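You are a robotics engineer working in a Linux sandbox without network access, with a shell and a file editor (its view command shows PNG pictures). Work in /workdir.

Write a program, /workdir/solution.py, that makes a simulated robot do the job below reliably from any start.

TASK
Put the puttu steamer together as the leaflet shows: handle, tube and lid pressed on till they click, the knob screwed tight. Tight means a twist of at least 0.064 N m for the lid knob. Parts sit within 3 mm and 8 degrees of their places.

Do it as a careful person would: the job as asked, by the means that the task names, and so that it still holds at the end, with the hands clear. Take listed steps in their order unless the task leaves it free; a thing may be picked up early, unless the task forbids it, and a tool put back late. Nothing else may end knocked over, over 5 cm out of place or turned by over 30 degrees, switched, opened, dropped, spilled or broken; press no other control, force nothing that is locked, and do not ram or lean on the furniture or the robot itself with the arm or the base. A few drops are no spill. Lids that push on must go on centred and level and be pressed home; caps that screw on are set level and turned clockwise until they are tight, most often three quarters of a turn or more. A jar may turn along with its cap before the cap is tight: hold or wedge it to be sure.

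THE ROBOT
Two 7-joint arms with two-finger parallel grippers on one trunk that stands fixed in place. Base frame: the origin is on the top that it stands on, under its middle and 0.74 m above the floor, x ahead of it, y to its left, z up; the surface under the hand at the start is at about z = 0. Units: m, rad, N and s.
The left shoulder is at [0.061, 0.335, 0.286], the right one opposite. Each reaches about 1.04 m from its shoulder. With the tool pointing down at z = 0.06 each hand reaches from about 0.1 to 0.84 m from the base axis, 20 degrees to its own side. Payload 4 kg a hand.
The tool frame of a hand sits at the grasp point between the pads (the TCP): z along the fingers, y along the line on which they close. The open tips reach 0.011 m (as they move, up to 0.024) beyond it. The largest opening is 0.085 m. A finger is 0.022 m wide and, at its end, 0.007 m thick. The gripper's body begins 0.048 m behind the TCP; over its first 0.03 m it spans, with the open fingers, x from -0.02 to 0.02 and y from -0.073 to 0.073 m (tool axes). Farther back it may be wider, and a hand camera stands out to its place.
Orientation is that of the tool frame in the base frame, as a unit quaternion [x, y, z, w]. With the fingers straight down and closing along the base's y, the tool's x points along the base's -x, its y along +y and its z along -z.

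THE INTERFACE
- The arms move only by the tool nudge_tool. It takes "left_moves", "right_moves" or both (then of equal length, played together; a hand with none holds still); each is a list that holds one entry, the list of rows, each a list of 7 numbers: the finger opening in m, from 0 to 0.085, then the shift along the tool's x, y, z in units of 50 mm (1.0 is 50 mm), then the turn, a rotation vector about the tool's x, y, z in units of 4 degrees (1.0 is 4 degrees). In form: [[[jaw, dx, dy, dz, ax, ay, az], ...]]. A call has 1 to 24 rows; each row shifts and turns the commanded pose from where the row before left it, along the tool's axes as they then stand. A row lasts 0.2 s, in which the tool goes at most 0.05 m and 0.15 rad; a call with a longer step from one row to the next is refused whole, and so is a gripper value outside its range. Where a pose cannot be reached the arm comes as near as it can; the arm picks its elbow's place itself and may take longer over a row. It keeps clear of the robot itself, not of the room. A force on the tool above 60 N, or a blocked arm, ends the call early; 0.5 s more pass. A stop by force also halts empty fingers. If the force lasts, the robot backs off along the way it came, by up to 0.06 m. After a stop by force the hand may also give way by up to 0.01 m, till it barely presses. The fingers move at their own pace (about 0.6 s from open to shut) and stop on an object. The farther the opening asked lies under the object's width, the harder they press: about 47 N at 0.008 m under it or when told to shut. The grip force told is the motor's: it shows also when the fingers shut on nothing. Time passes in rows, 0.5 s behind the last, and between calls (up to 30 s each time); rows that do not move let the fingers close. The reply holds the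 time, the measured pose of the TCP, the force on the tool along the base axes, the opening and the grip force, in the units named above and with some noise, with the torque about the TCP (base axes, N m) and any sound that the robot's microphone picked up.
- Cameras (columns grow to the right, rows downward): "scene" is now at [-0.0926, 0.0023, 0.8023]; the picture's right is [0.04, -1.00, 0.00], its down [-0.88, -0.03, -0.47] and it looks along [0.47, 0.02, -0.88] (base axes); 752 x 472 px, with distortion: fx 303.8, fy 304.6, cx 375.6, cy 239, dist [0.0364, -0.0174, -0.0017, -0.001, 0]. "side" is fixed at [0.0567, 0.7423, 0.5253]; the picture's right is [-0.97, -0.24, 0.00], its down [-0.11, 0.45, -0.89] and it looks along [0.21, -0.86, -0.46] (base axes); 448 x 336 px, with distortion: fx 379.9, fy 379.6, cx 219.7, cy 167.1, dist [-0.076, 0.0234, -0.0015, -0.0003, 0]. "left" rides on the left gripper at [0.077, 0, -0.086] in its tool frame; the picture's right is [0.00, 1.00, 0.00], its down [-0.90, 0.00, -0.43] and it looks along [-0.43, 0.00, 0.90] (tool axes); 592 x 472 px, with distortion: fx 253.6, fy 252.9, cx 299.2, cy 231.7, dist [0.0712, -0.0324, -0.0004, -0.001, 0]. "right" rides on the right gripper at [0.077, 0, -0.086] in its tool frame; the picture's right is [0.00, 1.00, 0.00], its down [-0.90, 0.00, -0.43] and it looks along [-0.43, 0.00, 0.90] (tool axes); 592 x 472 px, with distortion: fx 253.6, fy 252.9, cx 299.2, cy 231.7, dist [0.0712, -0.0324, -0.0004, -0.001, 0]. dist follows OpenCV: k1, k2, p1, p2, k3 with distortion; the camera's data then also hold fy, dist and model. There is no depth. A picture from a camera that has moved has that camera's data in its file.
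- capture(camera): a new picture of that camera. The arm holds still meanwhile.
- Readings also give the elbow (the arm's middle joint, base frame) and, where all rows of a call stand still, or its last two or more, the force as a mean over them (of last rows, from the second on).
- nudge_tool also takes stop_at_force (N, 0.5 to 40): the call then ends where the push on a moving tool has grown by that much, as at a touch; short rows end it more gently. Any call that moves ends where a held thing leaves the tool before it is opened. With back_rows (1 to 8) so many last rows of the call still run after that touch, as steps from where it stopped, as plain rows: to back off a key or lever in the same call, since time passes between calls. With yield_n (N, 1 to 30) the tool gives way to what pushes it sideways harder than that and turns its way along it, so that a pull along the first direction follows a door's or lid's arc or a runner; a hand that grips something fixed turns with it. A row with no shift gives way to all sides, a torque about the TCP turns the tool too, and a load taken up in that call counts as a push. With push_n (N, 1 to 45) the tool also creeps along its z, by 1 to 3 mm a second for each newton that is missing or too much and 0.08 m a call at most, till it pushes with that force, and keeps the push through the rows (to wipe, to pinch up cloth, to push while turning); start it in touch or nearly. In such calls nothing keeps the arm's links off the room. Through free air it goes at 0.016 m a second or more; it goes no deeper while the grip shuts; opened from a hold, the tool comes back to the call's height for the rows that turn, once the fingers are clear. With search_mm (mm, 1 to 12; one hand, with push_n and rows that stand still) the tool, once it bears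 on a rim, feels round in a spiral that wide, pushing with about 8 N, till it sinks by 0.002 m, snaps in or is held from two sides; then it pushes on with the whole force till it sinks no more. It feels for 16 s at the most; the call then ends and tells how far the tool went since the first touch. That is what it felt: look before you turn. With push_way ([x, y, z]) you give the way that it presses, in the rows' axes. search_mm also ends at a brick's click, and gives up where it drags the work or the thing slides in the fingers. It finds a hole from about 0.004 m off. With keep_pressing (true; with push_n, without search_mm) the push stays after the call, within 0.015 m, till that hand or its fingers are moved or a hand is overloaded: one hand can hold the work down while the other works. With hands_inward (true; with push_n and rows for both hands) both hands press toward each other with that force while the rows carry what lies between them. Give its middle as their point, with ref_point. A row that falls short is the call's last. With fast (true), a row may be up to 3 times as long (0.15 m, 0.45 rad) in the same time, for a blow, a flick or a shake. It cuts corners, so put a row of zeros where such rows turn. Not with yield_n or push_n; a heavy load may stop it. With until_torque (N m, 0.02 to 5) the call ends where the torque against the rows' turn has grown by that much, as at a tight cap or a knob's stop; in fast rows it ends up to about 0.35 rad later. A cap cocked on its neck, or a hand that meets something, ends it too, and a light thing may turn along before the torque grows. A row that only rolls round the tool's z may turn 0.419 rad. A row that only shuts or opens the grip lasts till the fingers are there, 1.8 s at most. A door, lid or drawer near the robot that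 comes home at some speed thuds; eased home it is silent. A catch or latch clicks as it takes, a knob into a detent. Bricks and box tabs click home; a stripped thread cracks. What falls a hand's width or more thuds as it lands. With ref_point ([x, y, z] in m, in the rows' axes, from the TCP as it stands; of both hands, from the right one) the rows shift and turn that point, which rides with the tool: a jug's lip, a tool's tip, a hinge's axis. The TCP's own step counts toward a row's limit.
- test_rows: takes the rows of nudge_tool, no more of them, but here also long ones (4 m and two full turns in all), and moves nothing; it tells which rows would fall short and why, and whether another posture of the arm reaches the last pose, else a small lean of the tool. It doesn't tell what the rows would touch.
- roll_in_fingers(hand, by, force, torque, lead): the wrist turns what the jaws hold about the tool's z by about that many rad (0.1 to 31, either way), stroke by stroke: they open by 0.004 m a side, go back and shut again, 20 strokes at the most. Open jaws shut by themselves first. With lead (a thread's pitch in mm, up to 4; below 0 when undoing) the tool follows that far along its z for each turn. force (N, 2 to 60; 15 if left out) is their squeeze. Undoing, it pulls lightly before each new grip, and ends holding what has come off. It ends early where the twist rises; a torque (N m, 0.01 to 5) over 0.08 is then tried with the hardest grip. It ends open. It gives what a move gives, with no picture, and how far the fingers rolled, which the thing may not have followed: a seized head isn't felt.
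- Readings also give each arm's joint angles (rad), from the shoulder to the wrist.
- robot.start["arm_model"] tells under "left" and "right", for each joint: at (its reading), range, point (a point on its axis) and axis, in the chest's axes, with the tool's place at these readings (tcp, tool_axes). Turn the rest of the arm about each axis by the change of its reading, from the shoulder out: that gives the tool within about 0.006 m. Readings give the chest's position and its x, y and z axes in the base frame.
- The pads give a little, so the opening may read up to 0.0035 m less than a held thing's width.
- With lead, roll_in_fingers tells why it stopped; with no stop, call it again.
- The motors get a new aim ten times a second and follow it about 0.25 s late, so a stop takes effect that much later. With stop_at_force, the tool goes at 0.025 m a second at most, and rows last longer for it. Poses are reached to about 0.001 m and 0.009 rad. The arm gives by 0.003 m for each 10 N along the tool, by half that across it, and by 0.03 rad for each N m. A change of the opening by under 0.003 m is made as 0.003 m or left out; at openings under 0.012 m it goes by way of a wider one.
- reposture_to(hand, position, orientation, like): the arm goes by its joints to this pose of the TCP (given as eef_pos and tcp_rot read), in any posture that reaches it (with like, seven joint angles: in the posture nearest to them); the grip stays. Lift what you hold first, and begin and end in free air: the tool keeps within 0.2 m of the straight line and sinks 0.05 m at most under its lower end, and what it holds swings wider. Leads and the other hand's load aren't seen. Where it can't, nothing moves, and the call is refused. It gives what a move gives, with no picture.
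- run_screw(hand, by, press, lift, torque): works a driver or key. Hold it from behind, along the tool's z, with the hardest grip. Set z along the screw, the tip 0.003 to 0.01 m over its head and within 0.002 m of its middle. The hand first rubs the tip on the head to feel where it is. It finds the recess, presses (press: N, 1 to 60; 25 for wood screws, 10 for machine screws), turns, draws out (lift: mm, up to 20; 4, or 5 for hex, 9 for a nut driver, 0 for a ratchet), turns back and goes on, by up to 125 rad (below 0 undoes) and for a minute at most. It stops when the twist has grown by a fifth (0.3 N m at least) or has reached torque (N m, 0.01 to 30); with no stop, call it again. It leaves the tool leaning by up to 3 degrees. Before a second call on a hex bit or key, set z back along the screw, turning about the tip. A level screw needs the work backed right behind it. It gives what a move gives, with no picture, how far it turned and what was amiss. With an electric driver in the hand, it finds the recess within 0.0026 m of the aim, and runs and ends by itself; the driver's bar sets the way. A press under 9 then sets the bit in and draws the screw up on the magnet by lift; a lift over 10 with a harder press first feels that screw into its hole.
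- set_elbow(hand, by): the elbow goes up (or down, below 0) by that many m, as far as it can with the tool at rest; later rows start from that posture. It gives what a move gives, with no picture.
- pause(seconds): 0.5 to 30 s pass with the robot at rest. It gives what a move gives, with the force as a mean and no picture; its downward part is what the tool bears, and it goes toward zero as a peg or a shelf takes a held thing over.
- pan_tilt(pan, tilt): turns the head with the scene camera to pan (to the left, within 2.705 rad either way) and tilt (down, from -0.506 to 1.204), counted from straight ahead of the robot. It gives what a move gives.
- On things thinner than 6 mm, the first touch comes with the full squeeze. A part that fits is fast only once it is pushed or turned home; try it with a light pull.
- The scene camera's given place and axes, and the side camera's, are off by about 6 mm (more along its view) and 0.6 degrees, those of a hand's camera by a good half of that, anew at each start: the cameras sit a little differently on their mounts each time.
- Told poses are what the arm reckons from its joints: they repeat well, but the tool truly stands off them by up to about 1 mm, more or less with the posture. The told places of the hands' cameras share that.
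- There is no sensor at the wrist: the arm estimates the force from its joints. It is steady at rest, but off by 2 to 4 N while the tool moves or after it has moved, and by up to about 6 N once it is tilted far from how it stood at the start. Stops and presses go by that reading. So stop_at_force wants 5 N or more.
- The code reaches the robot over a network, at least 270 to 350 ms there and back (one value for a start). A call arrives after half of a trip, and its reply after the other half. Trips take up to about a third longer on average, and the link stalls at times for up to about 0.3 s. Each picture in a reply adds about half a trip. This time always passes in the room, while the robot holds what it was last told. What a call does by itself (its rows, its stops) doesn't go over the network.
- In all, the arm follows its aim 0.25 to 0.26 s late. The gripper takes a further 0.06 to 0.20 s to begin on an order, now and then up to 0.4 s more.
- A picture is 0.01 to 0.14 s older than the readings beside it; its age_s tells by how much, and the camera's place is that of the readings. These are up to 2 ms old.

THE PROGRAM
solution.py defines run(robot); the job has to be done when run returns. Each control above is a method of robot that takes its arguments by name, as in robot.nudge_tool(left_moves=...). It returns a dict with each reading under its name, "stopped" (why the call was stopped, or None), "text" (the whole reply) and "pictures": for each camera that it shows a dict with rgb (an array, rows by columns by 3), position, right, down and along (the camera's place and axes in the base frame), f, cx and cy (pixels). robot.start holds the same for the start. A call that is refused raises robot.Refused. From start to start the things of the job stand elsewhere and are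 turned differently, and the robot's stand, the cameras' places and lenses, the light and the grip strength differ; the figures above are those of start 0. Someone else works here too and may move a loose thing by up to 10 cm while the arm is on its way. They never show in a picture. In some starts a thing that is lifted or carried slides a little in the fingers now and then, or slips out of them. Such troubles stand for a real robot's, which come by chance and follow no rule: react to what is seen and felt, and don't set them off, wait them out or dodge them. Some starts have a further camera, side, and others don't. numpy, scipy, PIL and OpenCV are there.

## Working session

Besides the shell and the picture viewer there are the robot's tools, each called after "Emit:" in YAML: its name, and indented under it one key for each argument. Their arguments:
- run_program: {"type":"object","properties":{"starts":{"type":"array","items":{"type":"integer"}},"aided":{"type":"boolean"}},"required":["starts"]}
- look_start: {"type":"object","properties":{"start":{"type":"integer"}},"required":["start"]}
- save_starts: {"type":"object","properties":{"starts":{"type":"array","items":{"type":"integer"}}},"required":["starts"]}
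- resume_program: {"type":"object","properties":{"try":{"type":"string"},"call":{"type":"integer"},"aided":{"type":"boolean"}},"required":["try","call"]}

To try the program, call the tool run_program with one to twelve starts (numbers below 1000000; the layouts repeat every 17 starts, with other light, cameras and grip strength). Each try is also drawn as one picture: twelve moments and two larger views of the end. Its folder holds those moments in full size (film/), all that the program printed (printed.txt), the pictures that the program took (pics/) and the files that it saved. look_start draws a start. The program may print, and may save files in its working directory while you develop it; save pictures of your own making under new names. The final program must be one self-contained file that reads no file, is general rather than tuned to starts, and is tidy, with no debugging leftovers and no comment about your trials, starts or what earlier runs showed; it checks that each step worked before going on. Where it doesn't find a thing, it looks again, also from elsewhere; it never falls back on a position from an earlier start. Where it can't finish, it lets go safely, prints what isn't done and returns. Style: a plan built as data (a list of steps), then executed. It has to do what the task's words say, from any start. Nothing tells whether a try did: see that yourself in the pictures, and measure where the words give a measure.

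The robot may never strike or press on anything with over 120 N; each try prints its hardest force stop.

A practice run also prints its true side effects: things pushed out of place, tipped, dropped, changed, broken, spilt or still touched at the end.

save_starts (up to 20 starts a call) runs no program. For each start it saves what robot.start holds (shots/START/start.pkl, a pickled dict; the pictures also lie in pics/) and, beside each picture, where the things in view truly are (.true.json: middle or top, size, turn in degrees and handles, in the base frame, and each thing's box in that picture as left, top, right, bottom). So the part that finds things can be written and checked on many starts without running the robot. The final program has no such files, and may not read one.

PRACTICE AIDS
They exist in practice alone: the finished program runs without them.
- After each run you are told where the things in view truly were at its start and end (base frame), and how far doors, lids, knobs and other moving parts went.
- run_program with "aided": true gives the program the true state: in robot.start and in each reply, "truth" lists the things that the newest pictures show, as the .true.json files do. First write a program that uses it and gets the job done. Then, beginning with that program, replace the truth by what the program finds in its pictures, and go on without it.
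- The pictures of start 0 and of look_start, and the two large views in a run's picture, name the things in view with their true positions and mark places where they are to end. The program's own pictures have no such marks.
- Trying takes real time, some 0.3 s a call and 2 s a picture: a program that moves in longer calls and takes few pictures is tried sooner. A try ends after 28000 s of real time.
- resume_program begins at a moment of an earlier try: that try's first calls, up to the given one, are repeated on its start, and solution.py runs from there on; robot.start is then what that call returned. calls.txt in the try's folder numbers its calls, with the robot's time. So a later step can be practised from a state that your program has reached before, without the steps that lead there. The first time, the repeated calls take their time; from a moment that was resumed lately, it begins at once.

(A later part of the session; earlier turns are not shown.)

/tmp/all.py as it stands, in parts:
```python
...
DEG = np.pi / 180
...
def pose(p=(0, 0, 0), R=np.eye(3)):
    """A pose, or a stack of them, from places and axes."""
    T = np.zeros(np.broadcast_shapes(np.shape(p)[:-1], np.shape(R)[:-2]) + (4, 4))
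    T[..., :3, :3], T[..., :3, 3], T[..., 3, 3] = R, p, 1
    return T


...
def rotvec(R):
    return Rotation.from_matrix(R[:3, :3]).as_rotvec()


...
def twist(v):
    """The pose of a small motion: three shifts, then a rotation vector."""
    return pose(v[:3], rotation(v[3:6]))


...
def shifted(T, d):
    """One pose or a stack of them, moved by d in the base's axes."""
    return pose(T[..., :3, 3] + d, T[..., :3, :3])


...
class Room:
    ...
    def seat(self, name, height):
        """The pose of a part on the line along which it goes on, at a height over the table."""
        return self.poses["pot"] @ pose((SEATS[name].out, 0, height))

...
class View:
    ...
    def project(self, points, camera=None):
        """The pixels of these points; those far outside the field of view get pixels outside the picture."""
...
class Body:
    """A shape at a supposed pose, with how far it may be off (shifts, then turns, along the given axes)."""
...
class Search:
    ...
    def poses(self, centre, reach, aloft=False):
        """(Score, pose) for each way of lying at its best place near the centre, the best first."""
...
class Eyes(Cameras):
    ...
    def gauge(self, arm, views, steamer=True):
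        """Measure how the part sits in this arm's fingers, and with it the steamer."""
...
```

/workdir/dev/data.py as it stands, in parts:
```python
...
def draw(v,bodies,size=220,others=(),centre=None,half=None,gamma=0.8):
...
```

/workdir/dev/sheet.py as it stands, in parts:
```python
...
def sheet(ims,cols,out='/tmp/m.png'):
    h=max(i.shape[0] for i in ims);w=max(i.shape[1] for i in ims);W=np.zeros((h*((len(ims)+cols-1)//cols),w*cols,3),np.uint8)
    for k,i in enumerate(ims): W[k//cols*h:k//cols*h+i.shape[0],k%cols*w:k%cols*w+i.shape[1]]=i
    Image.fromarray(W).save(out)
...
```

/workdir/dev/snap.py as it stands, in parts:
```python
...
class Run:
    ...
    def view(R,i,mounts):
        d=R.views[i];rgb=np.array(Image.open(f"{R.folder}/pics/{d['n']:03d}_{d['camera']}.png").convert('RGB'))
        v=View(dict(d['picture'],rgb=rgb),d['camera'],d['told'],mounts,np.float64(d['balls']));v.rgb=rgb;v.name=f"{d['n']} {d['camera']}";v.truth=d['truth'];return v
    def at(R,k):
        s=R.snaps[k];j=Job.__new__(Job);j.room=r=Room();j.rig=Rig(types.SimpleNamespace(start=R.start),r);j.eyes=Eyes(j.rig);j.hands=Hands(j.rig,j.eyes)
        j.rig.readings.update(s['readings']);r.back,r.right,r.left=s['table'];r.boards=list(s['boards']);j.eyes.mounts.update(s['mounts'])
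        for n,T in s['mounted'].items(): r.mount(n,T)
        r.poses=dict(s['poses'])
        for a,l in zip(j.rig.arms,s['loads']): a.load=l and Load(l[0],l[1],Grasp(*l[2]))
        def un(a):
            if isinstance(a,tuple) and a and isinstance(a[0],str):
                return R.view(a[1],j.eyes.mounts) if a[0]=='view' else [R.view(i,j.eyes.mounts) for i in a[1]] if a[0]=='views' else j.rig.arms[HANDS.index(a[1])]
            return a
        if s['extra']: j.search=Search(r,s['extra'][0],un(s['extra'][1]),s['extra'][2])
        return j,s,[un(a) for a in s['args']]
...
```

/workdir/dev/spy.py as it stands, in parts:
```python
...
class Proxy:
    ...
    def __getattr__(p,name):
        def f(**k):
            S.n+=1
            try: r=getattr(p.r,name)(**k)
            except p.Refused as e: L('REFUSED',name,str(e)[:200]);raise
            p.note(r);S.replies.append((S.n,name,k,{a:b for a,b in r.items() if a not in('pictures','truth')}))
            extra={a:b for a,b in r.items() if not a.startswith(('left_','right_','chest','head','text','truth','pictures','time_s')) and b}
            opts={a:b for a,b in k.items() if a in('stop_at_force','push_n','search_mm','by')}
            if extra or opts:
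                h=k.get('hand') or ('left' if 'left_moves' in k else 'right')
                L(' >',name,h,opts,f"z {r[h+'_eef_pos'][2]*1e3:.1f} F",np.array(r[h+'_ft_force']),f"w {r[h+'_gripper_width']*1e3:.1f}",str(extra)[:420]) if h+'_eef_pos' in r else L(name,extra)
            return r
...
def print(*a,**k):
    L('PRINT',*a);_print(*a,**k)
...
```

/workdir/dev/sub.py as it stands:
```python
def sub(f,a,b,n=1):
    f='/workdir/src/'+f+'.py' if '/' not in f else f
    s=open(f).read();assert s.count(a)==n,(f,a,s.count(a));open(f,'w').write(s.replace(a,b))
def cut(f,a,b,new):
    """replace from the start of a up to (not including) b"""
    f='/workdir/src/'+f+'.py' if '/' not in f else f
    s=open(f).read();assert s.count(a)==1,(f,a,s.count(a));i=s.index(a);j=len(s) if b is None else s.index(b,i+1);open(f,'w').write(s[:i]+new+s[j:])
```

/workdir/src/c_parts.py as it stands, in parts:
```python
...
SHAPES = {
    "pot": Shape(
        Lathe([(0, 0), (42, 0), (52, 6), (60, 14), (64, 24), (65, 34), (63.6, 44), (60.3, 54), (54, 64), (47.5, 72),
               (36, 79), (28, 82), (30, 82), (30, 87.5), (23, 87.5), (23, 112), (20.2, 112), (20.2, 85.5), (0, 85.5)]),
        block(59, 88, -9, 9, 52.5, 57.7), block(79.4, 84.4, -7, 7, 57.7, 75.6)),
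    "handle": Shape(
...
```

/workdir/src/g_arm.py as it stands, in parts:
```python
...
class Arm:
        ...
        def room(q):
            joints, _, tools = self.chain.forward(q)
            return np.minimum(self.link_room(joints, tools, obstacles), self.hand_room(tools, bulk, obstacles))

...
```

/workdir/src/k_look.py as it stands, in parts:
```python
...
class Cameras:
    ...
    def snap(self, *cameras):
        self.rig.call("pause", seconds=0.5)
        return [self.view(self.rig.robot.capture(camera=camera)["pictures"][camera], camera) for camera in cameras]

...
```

```bash
cd /workdir; head -75 runs/026_start0/log.txt | cut -c1-330
```

```text
  0    0 ===== survey the table cpu1
  3    3 find #0 leaflet 3 -> leaflet s0.41 w0.38 l0.66 ev106 lead999 @[ 609.6 -182.2  132.5] 
  3    3 find #1 pot 3 -> pot s0.40 w0.15 l0.61 ev151 lead232 @[233.3 -38.7  55.9] e[-0.7 -0.8] yaw-0.4
  3    3 find #2 tube 3 -> tube s0.42 w0.22 l0.64 ev147 lead83 @[456.   72.8  25. ] e[ 3.  -0.2 -3. ] tilt 92.0/91.0
  3    3 ===== keep the tube from rolling away cpu4
  3    3 stirs #6 tube cpu4
  9    8  = False
  9    8 ===== calibrate the cameras cpu4
  9    8 calibrate  cpu4
 55   99  find #7 pot 8 -> pot s0.40 w0.23 l0.63 ev1146 lead524 @[234.4 -39.1  55.4] e[ 0.5 -1.1] yaw-0.5
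 55   99  . pot s0.47 w0.41 l0.63 ev2049 lead524 @[233.9 -38.   56.2] e[0.1 0. ] yaw-0.4 9
 55   99  find #8 pot 8 -> pot s0.48 w0.42 l0.65 ev2035 lead767 @[233.9 -38.   56.2] e[ 0. -0.] yaw-0.4
 55   99  . pot s0.47 w0.41 l0.65 ev2051 lead767 @[233.9 -37.9  56.2] e[0.1 0. ] yaw-0.4 9
 55   99 mounts ('scene', array([ 1.4, -0.3, -6.4,  0.4, -0.3,  0.1])) ('left', array([ 1.8, -0.7, -4.4, -0. ,  0. , -0.3])) ('right', array([ 0.7, -1.4, -2. ,  0.3,  0. , -0. ]))
 55   99 find #12 leaflet 9 -> leaflet s0.58 w0.51 l0.50 ev197 lead999 @[ 611.9 -177.5  132.5] 
 55   99 find #13 tube 9 -> tube s0.47 w0.22 l0.60 ev351 lead332 @[454.4  74.1  27.7] e[ 1.4  1.1 -0.3] tilt 91.1/91.0
 55   99 find #14 ring 9 -> ring s0.60 w0.53 l0.72 ev476 lead999 @[333.9 181.6  14. ] e[-0.1  1.6 -1. ] tilt 1.0/0.0
 55   99 find #15 sleeve 9 -> sleeve s0.57 w0.47 l0.67 ev139 lead183 @[ 437.3 -219.3   38.2] e[ 2.3 -1.3 -0.8] tilt 0.1/0.0
 55   99 find #16 handle 9 -> handle s0.57 w0.54 l0.47 ev324 lead132 @[ 209.9 -315.6   20.5] e[-0.1 -2.6 -0.5] tilt 1.3/0.0
 55   99 find #17 lid 9 -> lid s0.60 w0.60 l0.53 ev142 lead142 @[ 374.  -330.7   20.7] e[ 1.   0.3 -0.3] tilt 1.0/0.0
 55   99 find #18 disc 9 -> disc s0.53 w0.46 l0.59 ev158 lead102 @[248.4 258.5  22.7] e[-0.6  1.5 -0.3] tilt 1.8/0.0
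 55   99 find #19 knob 9 -> knob s0.39 w0.37 l0.53 ev41 lead31 @[ 293.3 -266.9   25.6] e[0.3 0.1 4.6] tilt 27.3/0.0
 55   99 ===== make room for the handle cpu25
 55   99 turn 0
 55   99 ===== set the handle on its tab cpu25
 55   99 locate  handle cpu25
 59  126  find #20 handle 1 -> handle s0.42 w0.42 l0.50 ev85 lead54 @[ 209.8 -312.    24.4] e[-0.2  1.   3.4] tilt 105.1/0.0
 62  131  find #21 handle 2 -> handle s0.57 w0.56 l0.46 ev366 lead284 @[ 209.6 -313.2   20.8] e[-0.4 -0.2 -0.2] tilt 0.8/0.0
 62  131  find #22 knob 2 -> knob s0.54 w0.49 l0.59 ev90 lead99 @[ 293.3 -266.5   21.3] e[0.3 0.5 0.3] tilt 1.5/0.0
 63  134  > nudge_tool left {} z 530.4 F [-1.9  0.6  0.7] w 46.3 {"left joints allow a turn about the tool's z of": [4.014, -4.189]}
 69  148  > nudge_tool left {} z 92.3 F [-0.6 -1.2  0.3] w 46.3 {"left joints allow a turn about the tool's z of": [1.396, -5.236]}
 71  149 confirm #24 handle cpu27
 71  149  . handle s0.59 w0.56 l1.00 ev608 lead999 @[ 209.7 -312.9   21.2] e[-0.3  0.1  0.2] tilt 0.9/0.0 3
 72  152   > nudge_tool left {} z 64.3 F [ 0.1 -0.1 -0.2] w 46.3 {"left joints allow a turn about the tool's z of": [1.396, -5.236]}
 73  153   > nudge_tool left {} z 64.6 F [-0.8  0.2 -1.3] w 46.3 {"left joints allow a turn about the tool's z of": [1.396, -5.236]}
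 74  154   > nudge_tool left {} z 65.6 F [-1.  -0.1 -1.9] w 46.3 {"left joints allow a turn about the tool's z of": [1.396, -5.236]}
 75  156   > nudge_tool left {'stop_at_force': 9} z 42.3 F [-0.7  0.4  0.4] w 46.3 {"left joints allow a turn about the tool's z of": [1.396, -5.236]}
 76  157   > nudge_tool left {} z 42.6 F [-1.   0.4 -0.5] w 46.3 {"left joints allow a turn about the tool's z of": [1.396, -5.236]}
 77  159   > nudge_tool left {} z 42.5 F [-0.3  0.5  0.3] w 46.3 {"left joints allow a turn about the tool's z of": [1.396, -5.236]}
 78  160   > nudge_tool left {} z 43.4 F [ 0.4  0.1 -1.6] w 46.3 {"left joints allow a turn about the tool's z of": [1.396, -5.236]}
 79  161   > nudge_tool left {} z 43.2 F [ 0.4  0.2 -1.5] w 26.0 {"left joints allow a turn about the tool's z of": [1.396, -5.236]}
 79  161   held left w26.0/26.0 lean0 tilt1 off [-0.   0.3 -0.5]
 80  163  > nudge_tool left {} z 73.5 F [-1.2 -1.1 -2.3] w 26.0 {"left joints allow a turn about the tool's z of": [1.396, -5.236]}
 81  164  > nudge_tool left {} z 113.5 F [ 0.6 -0.8 -1.4] w 26.0 {"left joints allow a turn about the tool's z of": [1.396, -5.236]}
 89  179 gauge #25 left cpu27
 89  179  . handle s0.64 w0.63 l1.00 ev487 lead999 @[ 196.5 -149.4  129.7] e[-0.5  0.6 -0.3] tilt 0.4/1.0 | pot s0.37 w0.32 l1.00 ev158 lead999 @[234.5 -37.7  56.3] e[0.4 0.3] yaw+1.1 2
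 89  179 align  left cpu27
 90  181   > nudge_tool left {} z 121.3 F [-0.1  0.4 -0.7] w 26.0 {"left joints allow a turn about the tool's z of": [3.316, -4.189]}
 93  182  gauge #26 left cpu27
 93  182   . handle s0.60 w0.52 l1.00 ev388 lead999 @[ 200.6 -150.4   99.1] e[-0.4  0.6  0.1] tilt 0.2/0.0 | pot s0.37 w0.33 l1.00 ev123 lead999 @[234.7 -37.9  56.4] e[0.6 0.2] yaw+1.1 2
 94  185   > nudge_tool left {} z 112.9 F [ 0.  -0.3 -0.6] w 26.0 {"left joints allow a turn about the tool's z of": [3.316, -4.189]}
 95  186   > nudge_tool left {} z 112.8 F [-0.3 -1.2  0. ] w 26.0 {"left joints allow a turn about the tool's z of": [3.316, -4.189]}
 96  187   > nudge_tool left {} z 114.2 F [-0.5  0.  -0.1] w 26.0 {"left joints allow a turn about the tool's z of": [3.316, -4.189]}
 99  189  gauge #27 left cpu27
 99  189   . handle s0.57 w0.45 l1.00 ev347 lead999 @[ 199.7 -150.2   92.1] e[-0.3 -0.2  0.1] tilt 0.4/0.0 | pot s0.37 w0.34 l1.00 ev120 lead999 @[234.7 -38.   56.4] e[0.6 0.1] yaw+1.4 2
100  191   > nudge_tool left {} z 113.6 F [ 0.1  0.2 -1.3] w 26.0 {"left joints allow a turn about the tool's z of": [3.316, -4.014]}
101  192   > nudge_tool left {} z 113.5 F [ 0.1  0.4 -1.4] w 26.0 {"left joints allow a turn about the tool's z of": [3.316, -4.014]}
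102  193   > nudge_tool left {} z 113.1 F [ 0.   0.4 -1.9] w 26.0 {"left joints allow a turn about the tool's z of": [3.316, -4.014]}
105  195  gauge #28 left cpu27
105  195   . handle s0.58 w0.49 l1.00 ev363 lead999 @[ 201.  -150.4   90.5] e[0.  0.6 0.5] tilt 0.6/1.0 | pot s0.37 w0.33 l1.00 ev118 lead999 @[234.6 -37.9  56.5] e[0.7 0.1] yaw+0.2 2
106  197   > nudge_tool left {} z 112.5 F [-0.5  0.  -1.4] w 26.0 {"left joints allow a turn about the tool's z of": [3.316, -4.014]}
107  198   > nudge_tool left {} z 113.2 F [-0.1  0.7 -1.9] w 26.0 {"left joints allow a turn about the tool's z of": [3.316, -4.014]}
108  200   > nudge_tool left {} z 113.9 F [-1.6 -0.1 -2.1] w 26.0 {"left joints allow a turn about the tool's z of": [3.316, -4.014]}
111  201  gauge #29 left cpu28
111  201   . handle s0.58 w0.50 l1.00 ev365 lead999 @[ 198.5 -149.4   91.5] e[-0.5  0.6  0.5] tilt 0.1/1.0 | pot s0.37 w0.34 l1.00 ev132 lead999 @[234.8 -38.   56.5] e[0.7 0.1] yaw+1.4 2
112  204  > nudge_tool left {'stop_at_force': 5} z 110.4 F [-1.3 -0.7  0.8] w 26.0 {'stopped': "stopped in row 7 (left hand): the force on the tool changed by as much as was asked; the commanded pose now lies on the row's line, as far along as the tool got", "left joints allow a turn about the tool's z of": [3.316, -4.014], 'sto
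115  205 gauge #30 left cpu28
115  205  . handle s0.60 w0.58 l1.00 ev384 lead999 @[ 199.6 -150.6   88.2] e[-0.4  0.4  0.2] tilt 0.5/1.0 | pot s0.36 w0.34 l1.00 ev101 lead999 @[234.9 -38.   56.6] e[0.8 0.1] yaw+1.3 2
116  208  > nudge_tool left {} z 124.9 F [ 0.2  0.7 -1.1] w 26.0 {"left joints allow a turn about the tool's z of": [3.316, -4.189]}
116  208 align  left cpu28
117  209   > nudge_tool left {} z 120.5 F [-0.1 -0.6  0.5] w 26.0 {"left joints allow a turn about the tool's z of": [3.491, -4.189]}
118  210   > nudge_tool left {} z 121.5 F [-0.9  1.5 -1.5] w 26.0 {"left joints allow a turn about the tool's z of": [3.491, -4.189]}
119  211   > nudge_tool left {} z 120.7 F [-0.8  0.9 -2. ] w 26.0 {"left joints allow a turn about the tool's z of": [3.491, -4.189]}
122  213  gauge #31 left cpu28
122  213   . handle s0.57 w0.53 l1.00 ev351 lead999 @[ 200.9 -150.8   98.8] e[-0.1  0.2  0.8] tilt 0.1/2.0 | pot s0.37 w0.32 l1.00 ev136 lead999 @[234.6 -37.9  56.6] e[0.7 0.2] yaw+0.2 2
```

```bash
cd /workdir; export OMP_NUM_THREADS=1 OPENBLAS_NUM_THREADS=1; sed -i "s/'pictures','time_s')) and b}/'pictures','time_s')) and b and 'joints allow' not in a}/" dev/spy.py; grep -v 'nudge_tool left {}' runs/026_start0/log.txt | grep -E '\. handle|stop_at' | cut -c1-230 | sed 's/lead999//g; s/l1.00//g' | awk '/stop_at/{print prev; print substr($0,1,90)} {prev=$0}' | head -50; cat > /tmp/t.py <<'E'
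exec(open('/workdir/dev/snap.py').read())
R=Run('026_start0');ims=[]
for k in (25,29,30):
    j,s,(arm,views)=R.at(k);j.eyes.gauge(arm,views)
    bs=[Body(SHAPES['handle'],arm.held),Body(j.room.steamer,j.room.poses['pot'])]
    for v in views:
        c=v.project(j.room.seat('handle',0.076)[:3,3])
        ims+=[draw(v,[],380,centre=np.array([296.,236]),half=296),draw(v,bs,380,centre=c,half=45)]
sheet(ims,4,'/tmp/s.png')
E
python /tmp/t.py
```

```text
 71  149  . handle s0.59 w0.56  ev608  @[ 209.7 -312.9   21.2] e[-0.3  0.1  0.2] tilt 0.9/0.0 3
 75  156   > nudge_tool left {'stop_at_force': 9} z 42.3 F [-0.7  0.4  0.4] w 46.3 {"left 
111  201   . handle s0.58 w0.50  ev365  @[ 198.5 -149.4   91.5] e[-0.5  0.6  0.5] tilt 0.1/1.0 | pot s0.37 w0.34  ev132  @[234.8 -38.   56.5] e[0.7 0.1] yaw+1.4 2
112  204  > nudge_tool left {'stop_at_force': 5} z 110.4 F [-1.3 -0.7  0.8] w 26.0 {'stopp
140  231   . handle s0.60 w0.57  ev394  @[ 200.7 -150.5   91. ] e[-0.3 -0.5  1. ] tilt 0.4/2.0 | pot s0.36 w0.33  ev115  @[234.6 -38.1  56.7] e[0.6 0.1] yaw+0.9 2
141  234  > nudge_tool left {'stop_at_force': 5} z 110.5 F [-0.7  0.3  1.1] w 26.0 {'stopp
163  255   . handle s0.58 w0.53  ev390  @[ 198.7 -150.6   91. ] e[-0.3 -0.6  1. ] tilt 0.2/3.0 | pot s0.37 w0.34  ev125  @[234.6 -38.3  56.9] e[ 0.7 -0.1] yaw+0.5 2
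164  258  > nudge_tool left {'stop_at_force': 5} z 110.7 F [-0.2 -1.1  0.6] w 26.0 {'stopp
217  335   . handle s0.55 w0.52  ev345  @[ 200.7 -150.5   91.1] e[-0.3 -0.5  1.1] tilt 0.3/5.0 | pot s0.42 w0.42  ev248  @[234.7 -37.7  56.9] e[0.9 0.4] yaw+0.9 2
218  338  > nudge_tool left {'stop_at_force': 5} z 111.0 F [-0.3  0.8  0.6] w 26.0 {'stopp
234  353   . handle s0.55 w0.52  ev343  @[ 200.6 -150.3   91. ] e[-0.4 -0.3  2. ] tilt 0.5/5.0 | pot s0.43 w0.43  ev258  @[234.8 -37.8  57. ] e[1.  0.3] yaw+1.2 2
235  356  > nudge_tool left {'stop_at_force': 5} z 110.9 F [-1.1  0.2  1.2] w 26.0 {'stopp
251  371   . handle s0.55 w0.51  ev337  @[ 200.5 -150.2   90.9] e[-0.5 -0.2  1.9] tilt 0.7/5.0 | pot s0.43 w0.41  ev262  @[234.7 -37.8  57.1] e[1.1 0.3] yaw+1.0 2
252  374  > nudge_tool left {'stop_at_force': 5} z 111.0 F [-1.6  0.3  0. ] w 26.0 {'stopp
308  455   . handle s0.56 w0.52  ev345  @[ 199.3 -150.    90.9] e[-0.7  0.   0.9] tilt 0.5/5.0 | pot s0.41 w0.41  ev220  @[234.7 -37.7  56.8] e[0.6 0.6] yaw+1.2 2
309  458  > nudge_tool left {'stop_at_force': 5} z 111.1 F [-1.4  0.5  0.1] w 26.0 {'stopp
337  484   . handle s0.58 w0.54  ev361  @[ 199.3 -150.6   91.6] e[-0.7 -0.6  1.6] tilt 0.7/5.0 | pot s0.42 w0.41  ev231  @[234.8 -37.9  57.2] e[1.  0.4] yaw+0.9 2
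338  488  > nudge_tool left {'stop_at_force': 5} z 110.9 F [ 0.5 -0.3 -0.8] w 26.0 {'stopp
365  513   . handle s0.57 w0.53  ev362  @[ 200.1 -150.4   91.6] e[-0.9 -0.4  1.6] tilt 0.5/5.0 | pot s0.42 w0.42  ev240  @[234.6 -37.9  57.3] e[0.8 0.3] yaw+1.5 2
366  516  > nudge_tool left {'stop_at_force': 5} z 111.1 F [ 0.5 -0.2  1.5] w 26.0 {'stopp
422  596   . handle s0.56 w0.51  ev356  @[ 201.2 -150.1   90.8] e[-0.8 -0.1  0.8] tilt 0.6/5.0 | pot s0.37 w0.36  ev126  @[234.7 -37.7  56.7] e[0.6 0.4] yaw+1.8 2
423  599  > nudge_tool left {'stop_at_force': 5} z 110.9 F [-0.9  0.8  0.7] w 26.0 {'stopp
439  614   . handle s0.56 w0.51  ev364  @[ 201.1 -150.5   91.5] e[-0.9  0.5  1.5] tilt 0.7/5.0 | pot s0.37 w0.36  ev131  @[234.7 -37.6  56.9] e[0.8 0.6] yaw+1.5 2
440  617  > nudge_tool left {'stop_at_force': 5} z 111.0 F [ 0.8  0.  -0.3] w 26.0 {'stopp
462  638   . handle s0.57 w0.51  ev368  @[ 201.5 -150.1   91.5] e[-0.5 -0.1  1.5] tilt 0.2/5.0 | pot s0.37 w0.36  ev128  @[234.6 -37.6  57. ] e[0.8 0.6] yaw+1.7 2
463  641  > nudge_tool left {'stop_at_force': 5} z 111.0 F [-0.3 -0.2  2. ] w 26.0 {'stopp
519  723   . handle s0.56 w0.54  ev350  @[ 201.5 -150.6   91.4] e[-0.5  0.4  0.4] tilt 0.5/5.0 | pot s0.36 w0.35  ev122  @[234.7 -37.6  56.5] e[0.5 0.7] yaw+2.0 2
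520  726  > nudge_tool left {'stop_at_force': 5} z 110.9 F [0.1 0.2 0.6] w 26.0 {'stopped'
542  748   . handle s0.54 w0.50  ev325  @[ 201.7 -150.3   91.4] e[-0.3  0.7  0.4] tilt 0.3/4.0 | pot s0.38 w0.37  ev151  @[234.8 -37.6  56.9] e[0.7 0.7] yaw+1.8 2
543  751  > nudge_tool left {'stop_at_force': 5} z 110.8 F [ 0.  -0.2  1.1] w 26.0 {'stopp
564  770   . handle s0.56 w0.50  ev353  @[ 201.  -150.4   90.8] e[-1.  -0.4  0.8] tilt 0.6/5.0 | pot s0.38 w0.37  ev146  @[234.3 -37.7  57. ] e[1.4 0.5] yaw+1.2 2
565  774  > nudge_tool left {'stop_at_force': 5} z 110.9 F [1.  1.1 1.2] w 26.0 {'stopped'
627  863   . handle s0.54 w0.52  ev326  @[ 203.6 -150.9   90.5] e[-0.4  0.1  0.5] tilt 0.1/4.0 | pot s0.35 w0.33  ev85  @[233.8 -37.4  56.2] e[0.5 0.8] yaw+1.4 2
628  866  > nudge_tool left {'stop_at_force': 5} z 110.7 F [-1.4  1.8  1.6] w 26.0 {'stopp
653  889   . handle s0.53 w0.47  ev305  @[ 204.2 -151.2   90.3] e[-0.8 -0.2  0.3] tilt 0.3/4.0 | pot s0.35 w0.34  ev94  @[233.5 -37.2  56.6] e[0.2 1.1] yaw+2.2 2
654  892  > nudge_tool left {'stop_at_force': 5} z 110.6 F [0.7 1.5 2.1] w 26.0 {'stopped'
681  918   . handle s0.56 w0.56  ev357  @[ 207.5 -151.9   91.5] e[-0.5  0.1  0.5] tilt 0.7/5.0 | pot s0.36 w0.36  ev119  @[233.7 -37.5  56.8] e[0.5 0.7] yaw+2.6 2
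682  921  > nudge_tool left {'stop_at_force': 5} z 110.7 F [-0.7  0.7 -0.3] w 26.0 {'stopp
732  992   . handle s0.58 w0.56  ev345  @[ 204.1 -151.8   91.6] e[-0.9  0.2  0.6] tilt 0.2/4.0 | pot s0.39 w0.37  ev118  @[233.  -37.6  56.5] e[-0.4  0.5] yaw+2.3 2
733  995  > nudge_tool left {'stop_at_force': 5} z 110.3 F [-0.8 -0.3  1.6] w 26.0 {'stopp
761 1022   . handle s0.58 w0.55  ev343  @[ 205.  -152.2   91.3] e[-1.  -0.2  0.3] tilt 0.2/4.0 | pot s0.40 w0.38  ev131  @[232.8 -37.9  56.8] e[-0.6  1.1] yaw+2.5 2
762 1026  > nudge_tool left {'stop_at_force': 5} z 110.3 F [0.9 0.4 0.5] w 26.0 {'stopped'
790 1052   . handle s0.57 w0.56  ev341  @[ 206.  -151.8   91.9] e[-1.   0.2  0.9] tilt 0.5/4.0 | pot s0.40 w0.38  ev136  @[233.  -38.   56.9] e[-0.5  1. ] yaw+2.9 2
791 1055  > nudge_tool left {'stop_at_force': 5} z 110.3 F [-0.4  1.8  0.2] w 26.0 {'stopp
851 1145   . handle s0.60 w0.56  ev379  @[ 205.1 -151.9   91.2] e[-0.9  0.1  0.2] tilt 0.4/4.0 | pot s0.38 w0.37  ev122  @[232.6 -37.9  56.5] e[-0.9  1.2] yaw+2.5 2
852 1148  > nudge_tool left {'stop_at_force': 5} z 110.2 F [0.8 1.5 2.6] w 26.0 {'stopped'
868 1163   . handle s0.60 w0.57  ev377  @[ 205.4 -152.3   91.3] e[-0.6  0.7  0.3] tilt 0.4/3.0 | pot s0.38 w0.37  ev120  @[232.4 -37.9  56.7] e[0.1 1.1] yaw+2.0 2
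869 1166  > nudge_tool left {'stop_at_force': 5} z 110.0 F [0.1 0.1 1.9] w 26.0 {'stopped'
891 1187   . handle s0.60 w0.57  ev379  @[ 205.6 -152.6   91.2] e[-0.4  0.4  0.2] tilt 0.2/4.0 | pot s0.39 w0.38  ev135  @[232.7 -38.2  56.9] e[0.3 0.8] yaw+2.0 2
892 1190  > nudge_tool left {'stop_at_force': 5} z 110.2 F [1.  0.2 1.5] w 26.0 {'stopped'Traceback (most recent call last):
  File "/tmp/t.py", line 4, in <module>
    j,s,(arm,views)=R.at(k);j.eyes.gauge(arm,views)
                    ~~~~^^^
  File "<string>", line 21, in at
  File "<string>", line 18, in un
  File "<string>", line 8, in view
    fp = builtins.open(filename, "rb")
FileNotFoundError: [Errno 2] No such file or directory: '/workdir/runs/026_start0/pics/085_left.png'
```

View /tmp/s.png

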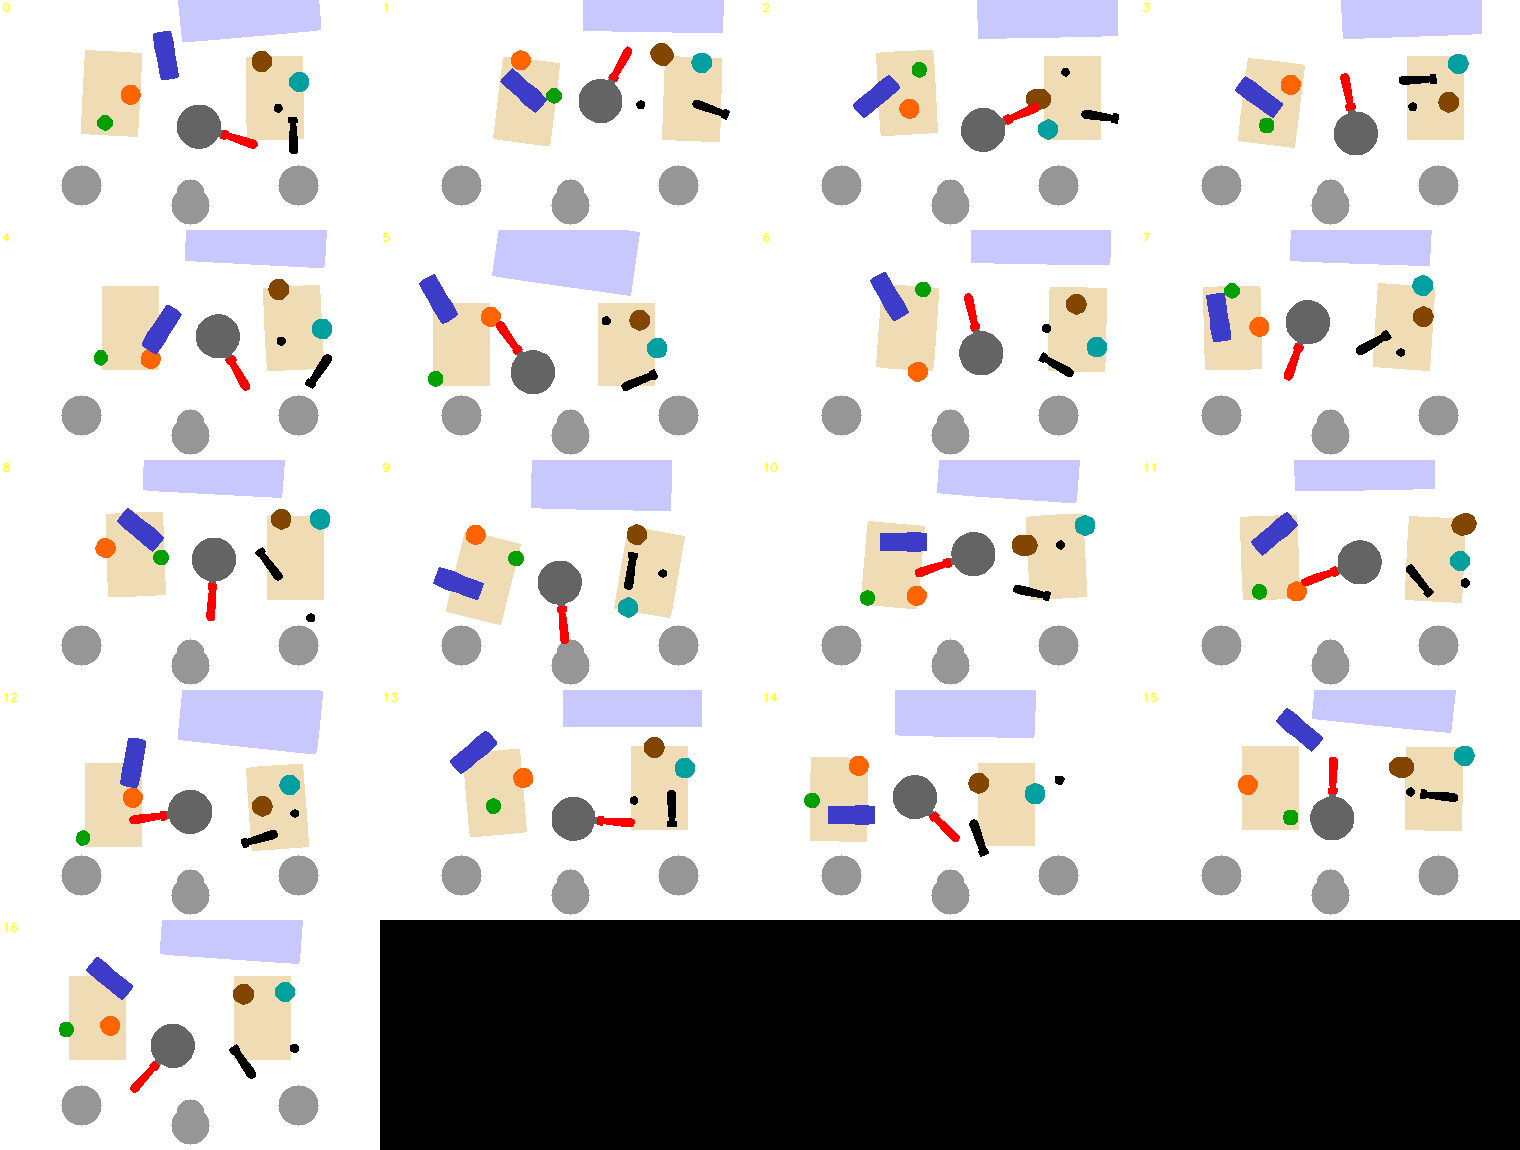

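```bash
cd /workdir; ls runs/026_start0/pics | grep png | tr '\n' ' ' | cut -c1-1500; echo; ls runs/026_start0/pics | grep -c png; sed -n 80,92p runs/026_start0/calls.txt
```

```text
000_left.png 000_right.png 000_scene.png 000_side.png 003_scene.png 006_scene.png 007_scene.png 008_scene.png 009_scene.png 010_scene.png 013_left.png 018_left.png 029_left.png 033_left.png 042_right.png 050_right.png 060_right.png 065_right.png 070_scene.png 075_right.png 079_right.png 090_left.png 1000_right.png 1003_right.png 1006_right.png 1011_scene.png 1014_right.png 1017_right.png 1020_right.png 1023_right.png 106_left.png 111_right.png 114_left.png 115_right.png 121_left.png 122_right.png 127_left.png 128_right.png 134_left.png 135_right.png 138_left.png 139_right.png 146_left.png 147_right.png 152_left.png 153_right.png 159_left.png 160_right.png 165_left.png 166_right.png 170_left.png 171_right.png 177_left.png 178_right.png 184_left.png 185_right.png 190_left.png 191_right.png 194_left.png 195_right.png 204_right.png 209_scene.png 212_right.png 215_right.png 222_left.png 226_right.png 232_left.png 233_right.png 238_left.png 239_right.png 244_left.png 245_right.png 249_left.png 250_right.png 253_left.png 254_right.png 260_left.png 261_right.png 267_left.png 268_right.png 271_left.png 272_right.png 278_left.png 279_right.png 285_left.png 286_right.png 289_left.png 290_right.png 299_right.png 303_scene.png 306_right.png 309_right.png 317_left.png 321_right.png 326_left.png 327_right.png 333_left.png 334_right.png 339_left.png 340_right.png 345_left.png 346_right.png 349_left.png 350_right.png 357_left.png 358_right.png 363_left.png 364_right.png 369_left.png 370_right

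301
80 163.2 s nudge_tool
81 164.4 s nudge_tool
82 167.2 s reposture_to
83 169.8 s reposture_to
84 171.2 s pause
85 171.5 s capture
86 174.6 s reposture_to
87 177.3 s reposture_to
88 178.7 s pause
89 179.0 s capture
90 181.1 s nudge_tool
91 182.4 s pause
92 182.7 s capture
```

```bash
cd /workdir; export OMP_NUM_THREADS=1 OPENBLAS_NUM_THREADS=1; PYTHONPATH=dev python - <<'E'
from sub import *
sub('dev/snap.py','''rgb=np.array(Image.open(f"{R.folder}/pics/{d['n']:03d}_{d['camera']}.png").convert('RGB'))''','''rgb=np.array(Image.open(R.file(d)).convert('RGB'))''')
sub('dev/snap.py','''    def at(R,k):''','''    def file(R,d):
        if d['n']==0: return f"{R.folder}/pics/000_{d['camera']}.png"
        fs=sorted((int(f.split('/')[-1].split('_')[0]),f) for f in glob.glob(R.folder+'/pics/*.png') if '/000_' not in f)
        f=fs[[r[0] for r in R.replies if r[1]=='capture'].index(d['n'])][1];assert d['camera'] in f;return f
    def at(R,k):''')
E
python /tmp/t.py
```

```text
(no output)
```

View /tmp/s.png

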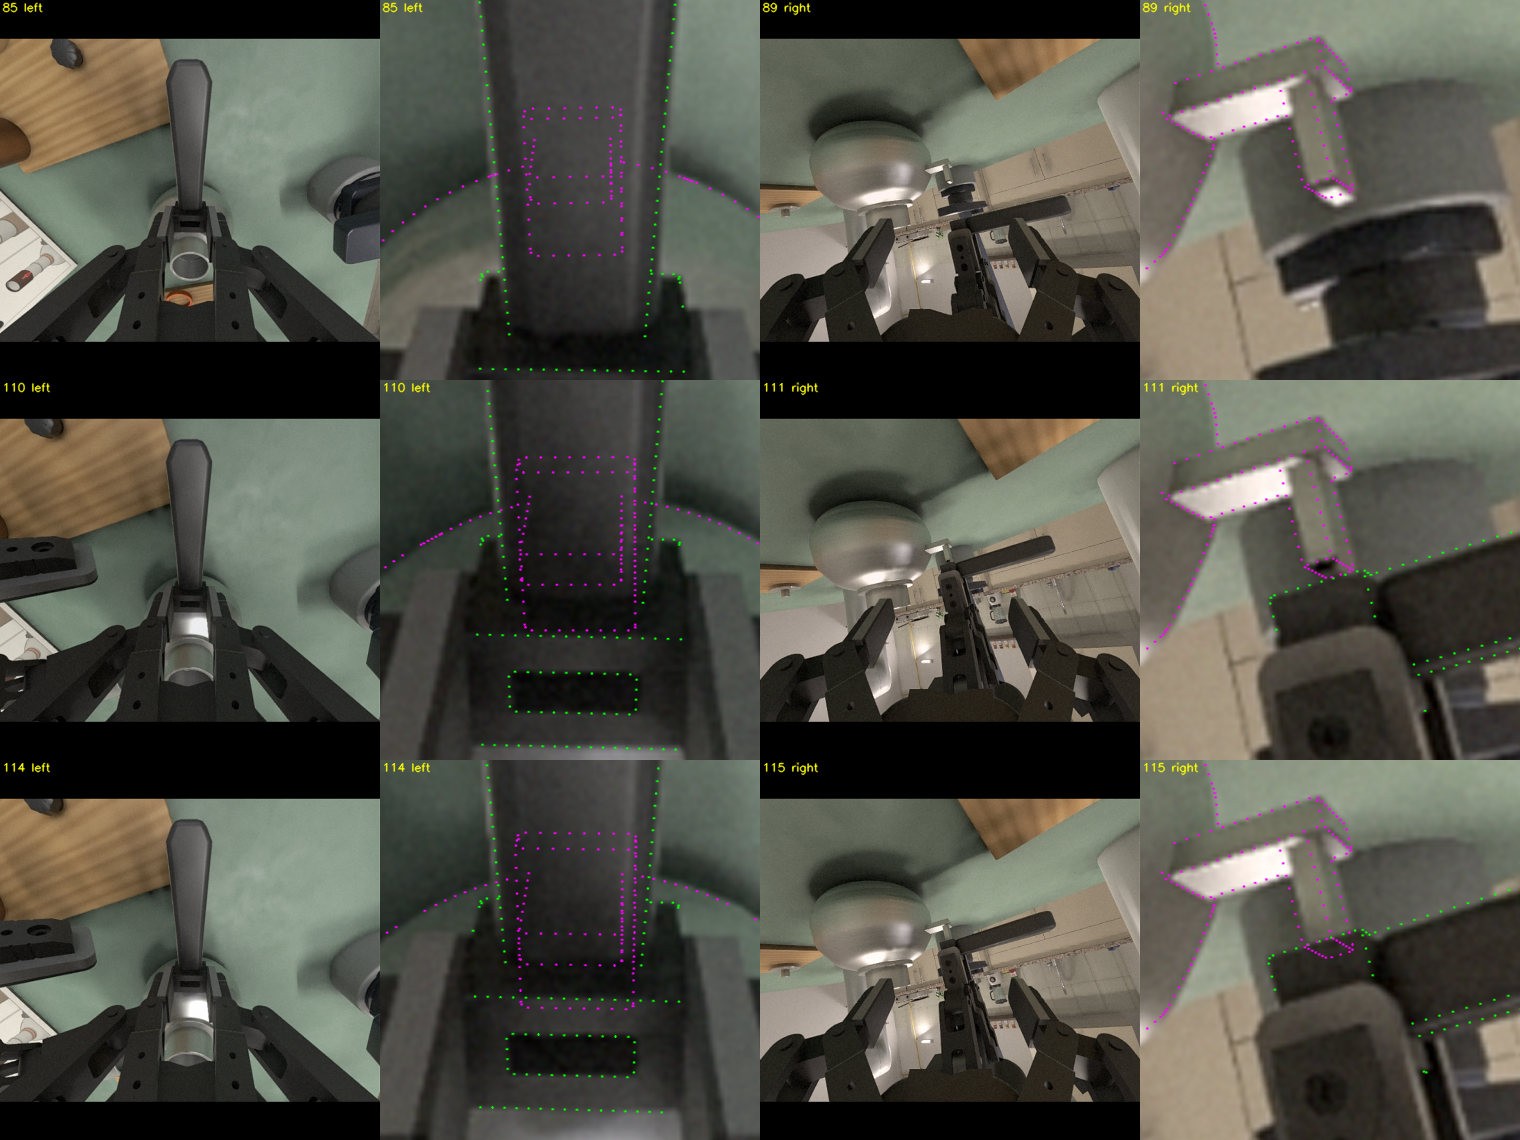

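```bash
cd /workdir; export OMP_NUM_THREADS=1 OPENBLAS_NUM_THREADS=1; cat > /tmp/t.py <<'E'
exec(open('/workdir/dev/snap.py').read())
R=Run('026_start0');cmd=None;h='left'
np.set_printoptions(precision=1,suppress=True,sign=' ')
for n,name,k,r in R.replies:
    if h+'_eef_pos' not in r: continue
    T=pose(r[h+'_eef_pos'],Rotation.from_quat(r[h+'_tcp_rot']).as_matrix());old=cmd
    if name=='reposture_to' and k['hand']==h: cmd=pose(k['position'],Rotation.from_quat(k['orientation']).as_matrix())
    elif name=='nudge_tool' and h+'_moves' in k and cmd is not None:
        for row in k[h+'_moves'][0]: cmd=cmd@twist(np.r_[np.array(row[1:4])*0.05,np.array(row[4:])*4*DEG])
        if r['stopped']: cmd=shifted(cmd,(T[2,3]-cmd[2,3])*Z)
    elif name!='pause': continue
    if 63<n<170 and old is not None: print(n,name[:5],'step',(cmd[:3,3]-old[:3,3])*1e3,'err',(T[:3,3]-cmd[:3,3])*1e3,rotvec(T[:3,:3]@cmd[:3,:3].T)/DEG,'STOP' if r['stopped'] else '')
print([r['text'] for n,name,k,r in R.replies if n==112][0][:900])
E
python /tmp/t.py | grep -v pause
```

```text
66 repos step [ 115.2  -82.2 -109. ] err [-0.1 -0.3 -0.2] [ 0.1 -0.  -0.2] 
67 repos step [   5.6 -341.6 -119.9] err [ 0.  -0.2 -0.3] [-0.1 -0.2  0.2] 
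68 repos step [-264.  -256.5 -208.9] err [-0.1 -0.2 -0. ] [-0.1 -0.1 -0. ] 
69 nudge step [ 0.1  0.2  0. ] err [-0.  -0.1  0. ] [-0.1 -0.3 -0.1] 
72 nudge step [ -0.2  -0.2 -27.6] err [ 0.2  0.4 -0.3] [-0.   0.1  0. ] 
73 nudge step [-0.1 -0.5  0.4] err [ 0.2 -0.6 -0.4] [ 0.  -0.   0.2] 
74 nudge step [-0.   0.9  0.1] err [ 0.4 -0.4  0.5] [ 0.1 -0.1 -0.2] 
75 nudge step [ -0.4  -0.5 -22.9] err [ 0.8  0.3  0.1] [ 0.1  0.2  0. ] 
76 nudge step [-0.3 -0.7  0.4] err [-0.  -0.1  0. ] [ 0.1  0.1  0.3] 
77 nudge step [ 0.8  0.4  0.1] err [ 0.3 -0.4 -0.1] [ 0.  -0.  -0.1] 
78 nudge step [-0.3  0.3  0.2] err [ 0.3 -0.2  0.6] [-0.  -0.2  0.1] 
79 nudge step [ 0.  0.  0.] err [ 0.3 -0.1  0.4] [-0.  -0.2  0.1] 
80 nudge step [ 0.1 -0.  30. ] err [-0.   0.   0.7] [-0.  -0.2  0.1] 
81 nudge step [ 0.1 -0.  40. ] err [ 0.3  0.1  0.7] [ 0.1 -0.1  0.1] 
82 repos step [-17.8  88.9  26.6] err [ 0.4 -0.1 -0. ] [-0.1  0.  -0.2] 
83 repos step [-27.4 116.8  12.6] err [-0.4  0.2  0.6] [-0.2 -0.2 -0.1] 
90 nudge step [  2.2  -0.2 -31. ] err [-0.1 -0.1  0.3] [ 0.1 -0.3 -0. ] 
94 nudge step [-0.   0.1 -8.1] err [ 0.1  0.1 -0. ] [ 0.  -0.4  0.1] 
95 nudge step [-0.1 -0.2  0.5] err [ 0.4  0.1 -0.6] [-0.   0.1  0.2] 
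96 nudge step [-0.3 -0.   0.6] err [-0.3  0.1  0.2] [-0.   0.1 -0.1] 
100 nudge step [ 0.8 -0.4 -0.9] err [-0.2  0.2  0.5] [-0.2  0.  -0.2] 
101 nudge step [-0.  -0.2 -0.4] err [-0.1  0.3  0.8] [-0.3 -0.   0.2] 
102 nudge step [-0.1 -0.1 -0.3] err [-0.   0.5  0.6] [ 0.1 -0.1 -0. ] 
106 nudge step [-1.7  0.6  0. ] err [ 0.1 -0.   0. ] [ 0.3  0.1  0. ] 
107 nudge step [-0.   0.5  0.7] err [-0.  -0.1  0. ] [ 0.   0.2  0.2] 
108 nudge step [ 0.1  0.1  0. ] err [ 0.1  0.2  0.7] [-0.1  0.  -0.1] 
112 nudge step [ 1.3 -0.9 -2.8] err [-0.6  0.1  0. ] [-0.1  0.3 -0.5] STOP
116 nudge step [-0.1 -0.  14. ] err [-0.9  1.   0.5] [-0.1  0.3 -0.5] 
117 nudge step [ 1.2 -0.6 -3.8] err [-1.1  0.8 -0.1] [ 0.2  0.2 -0.8] 
118 nudge step [ 0.2  0.2  0.6] err [-0.4  0.4  0.3] [ 0.1  0.2 -0.6] 
119 nudge step [-0.7  0.3 -0.4] err [-0.9  0.3 -0.1] [-0.1  0.2 -0.4] 
123 nudge step [-1.3  0.6 -7.7] err [-1.4  0.5  0.2] [-0.2 -0.1 -0.6] 
124 nudge step [ 0.5 -0.2 -0.3] err [-0.7  1.   0.2] [-0.3  0.1 -0.9] 
125 nudge step [-0.8 -0.5 -0.1] err [-1.   0.5  0.1] [-0.2  0.2 -0.5] 
129 nudge step [ 2.   0.2  0.1] err [-0.9  0.6 -0.4] [ 0.1  0.1 -0.8] 
130 nudge step [-0.1 -0.1  0.3] err [-0.8  0.6  0.3] [-0.1  0.1 -0.5] 
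131 nudge step [-0.   0.  -0.8] err [-0.8  0.4 -0.3] [ 0.1  0.2 -0.6] 
135 nudge step [-0.8  0.2  0.7] err [-1.2  0.6 -0.2] [ 0.1 -0.  -0.6] 
136 nudge step [ 0.5  0.1 -0.3] err [-1.6  0.5 -0. ] [ 0.2 -0.2 -0.6] 
137 nudge step [ 0.5  0.1 -0.2] err [-0.8  0.5 -0.4] [ 0.2  0.1 -0.5] 
141 nudge step [-0.7  0.  -2.3] err [-0.1 -0.   0. ] [-0.1  0.6 -0.4] STOP
145 nudge step [-0.2 -0.  14. ] err [-0.2  0.5 -0.1] [-0.2  0.7 -0.4] 
146 nudge step [-0.5 -0.1 -3.8] err [-0.4  0.3 -0.2] [ 0.1  0.1 -0.6] 
147 nudge step [ 0.2  0.2  0.1] err [-0.6  0.2  0.2] [ 0.2  0.4 -0.3] 
148 nudge step [ 0.2  0.2 -0.3] err [-0.8  0.2  0.3] [-0.2  0.5 -0.6] 
152 nudge step [-0.2  0.1 -7.8] err [-0.4  1.   0.1] [-0.1  0.4 -0.5] 
153 nudge step [-0.5 -0.8  0.1] err [-0.7  0.6 -0.1] [ 0.   0.3 -0.5] 
154 nudge step [ 0.3  0.4  0.2] err [-1.1  0.3 -0.2] [ 0.2  0.2 -0.4] 
158 nudge step [ 0.4  0.6 -0.1] err [-0.2 -0.2 -0.4] [-0.2  0.2 -0.3] 
159 nudge step [-0.8  0.5  0.2] err [-0.4  0.4  0.3] [ 0.1  0.2 -0.8] 
160 nudge step [ 0.2 -0.6 -0.7] err [-0.7  0.3 -0.2] [-0.1  0.3 -0.8] 
164 nudge step [ 0.3  0.3 -1.7] err [-0.9 -0.4  0. ] [-0.1  0.4 -0.6] STOP
168 nudge step [-0.1 -0.  14. ] err [-1.3  0.   0.3] [-0.1  0.4 -0.6] 
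169 nudge step [-0.1 -0.  20. ] err [-0.4  0.   0.1] [-0.1  0.4 -0.6] 
time_s: 204.1
left_eef_pos: [0.2129, -0.1055, 0.1104]
left_tcp_rot: [-0.595, 0.804, -0.009, 0.012]
left_ft_force: [-1.3, -0.7, 0.8]
left_torque: [0.09, -0.16, 0.09]
left_gripper_width: 0.026
left_finger_force: 46.4
left_joint angles: [1.244, 0.583, -0.009, 1.752, 0.047, 0.798, 0.583]
left_elbow: [0.139, 0.1131, 0.6371]
right_eef_pos: [0.2703, -0.1296, 0.1291]
right_tcp_rot: [0.835, -0.297, -0.463, -0.025]
right_ft_force: [-0.1, -1.8, -0.9]
right_torque: [0.42, 0.17, 0.08]
right_gripper_width: 0.0853
right_finger_force: 0.0
right_joint angles: [0.213, 0.801, -0.016, 1.827, -0.499, 1.4, -0.59]
right_elbow: [0.3559, -0.2721, 0.5789]
left joints allow a turn about the tool's z of: [3.316, -4.014]
chest position: [0.0, -0.0, 0.2858]
chest axes: [[1.0, 0.0, 0.0], [0.0, 1.0, 0.0], [0.0, 0.0, 1.0]]
head pan, tilt: [0.002, 1.098]
stopped in row 7 (left hand): the force on the tool changed by as m
```

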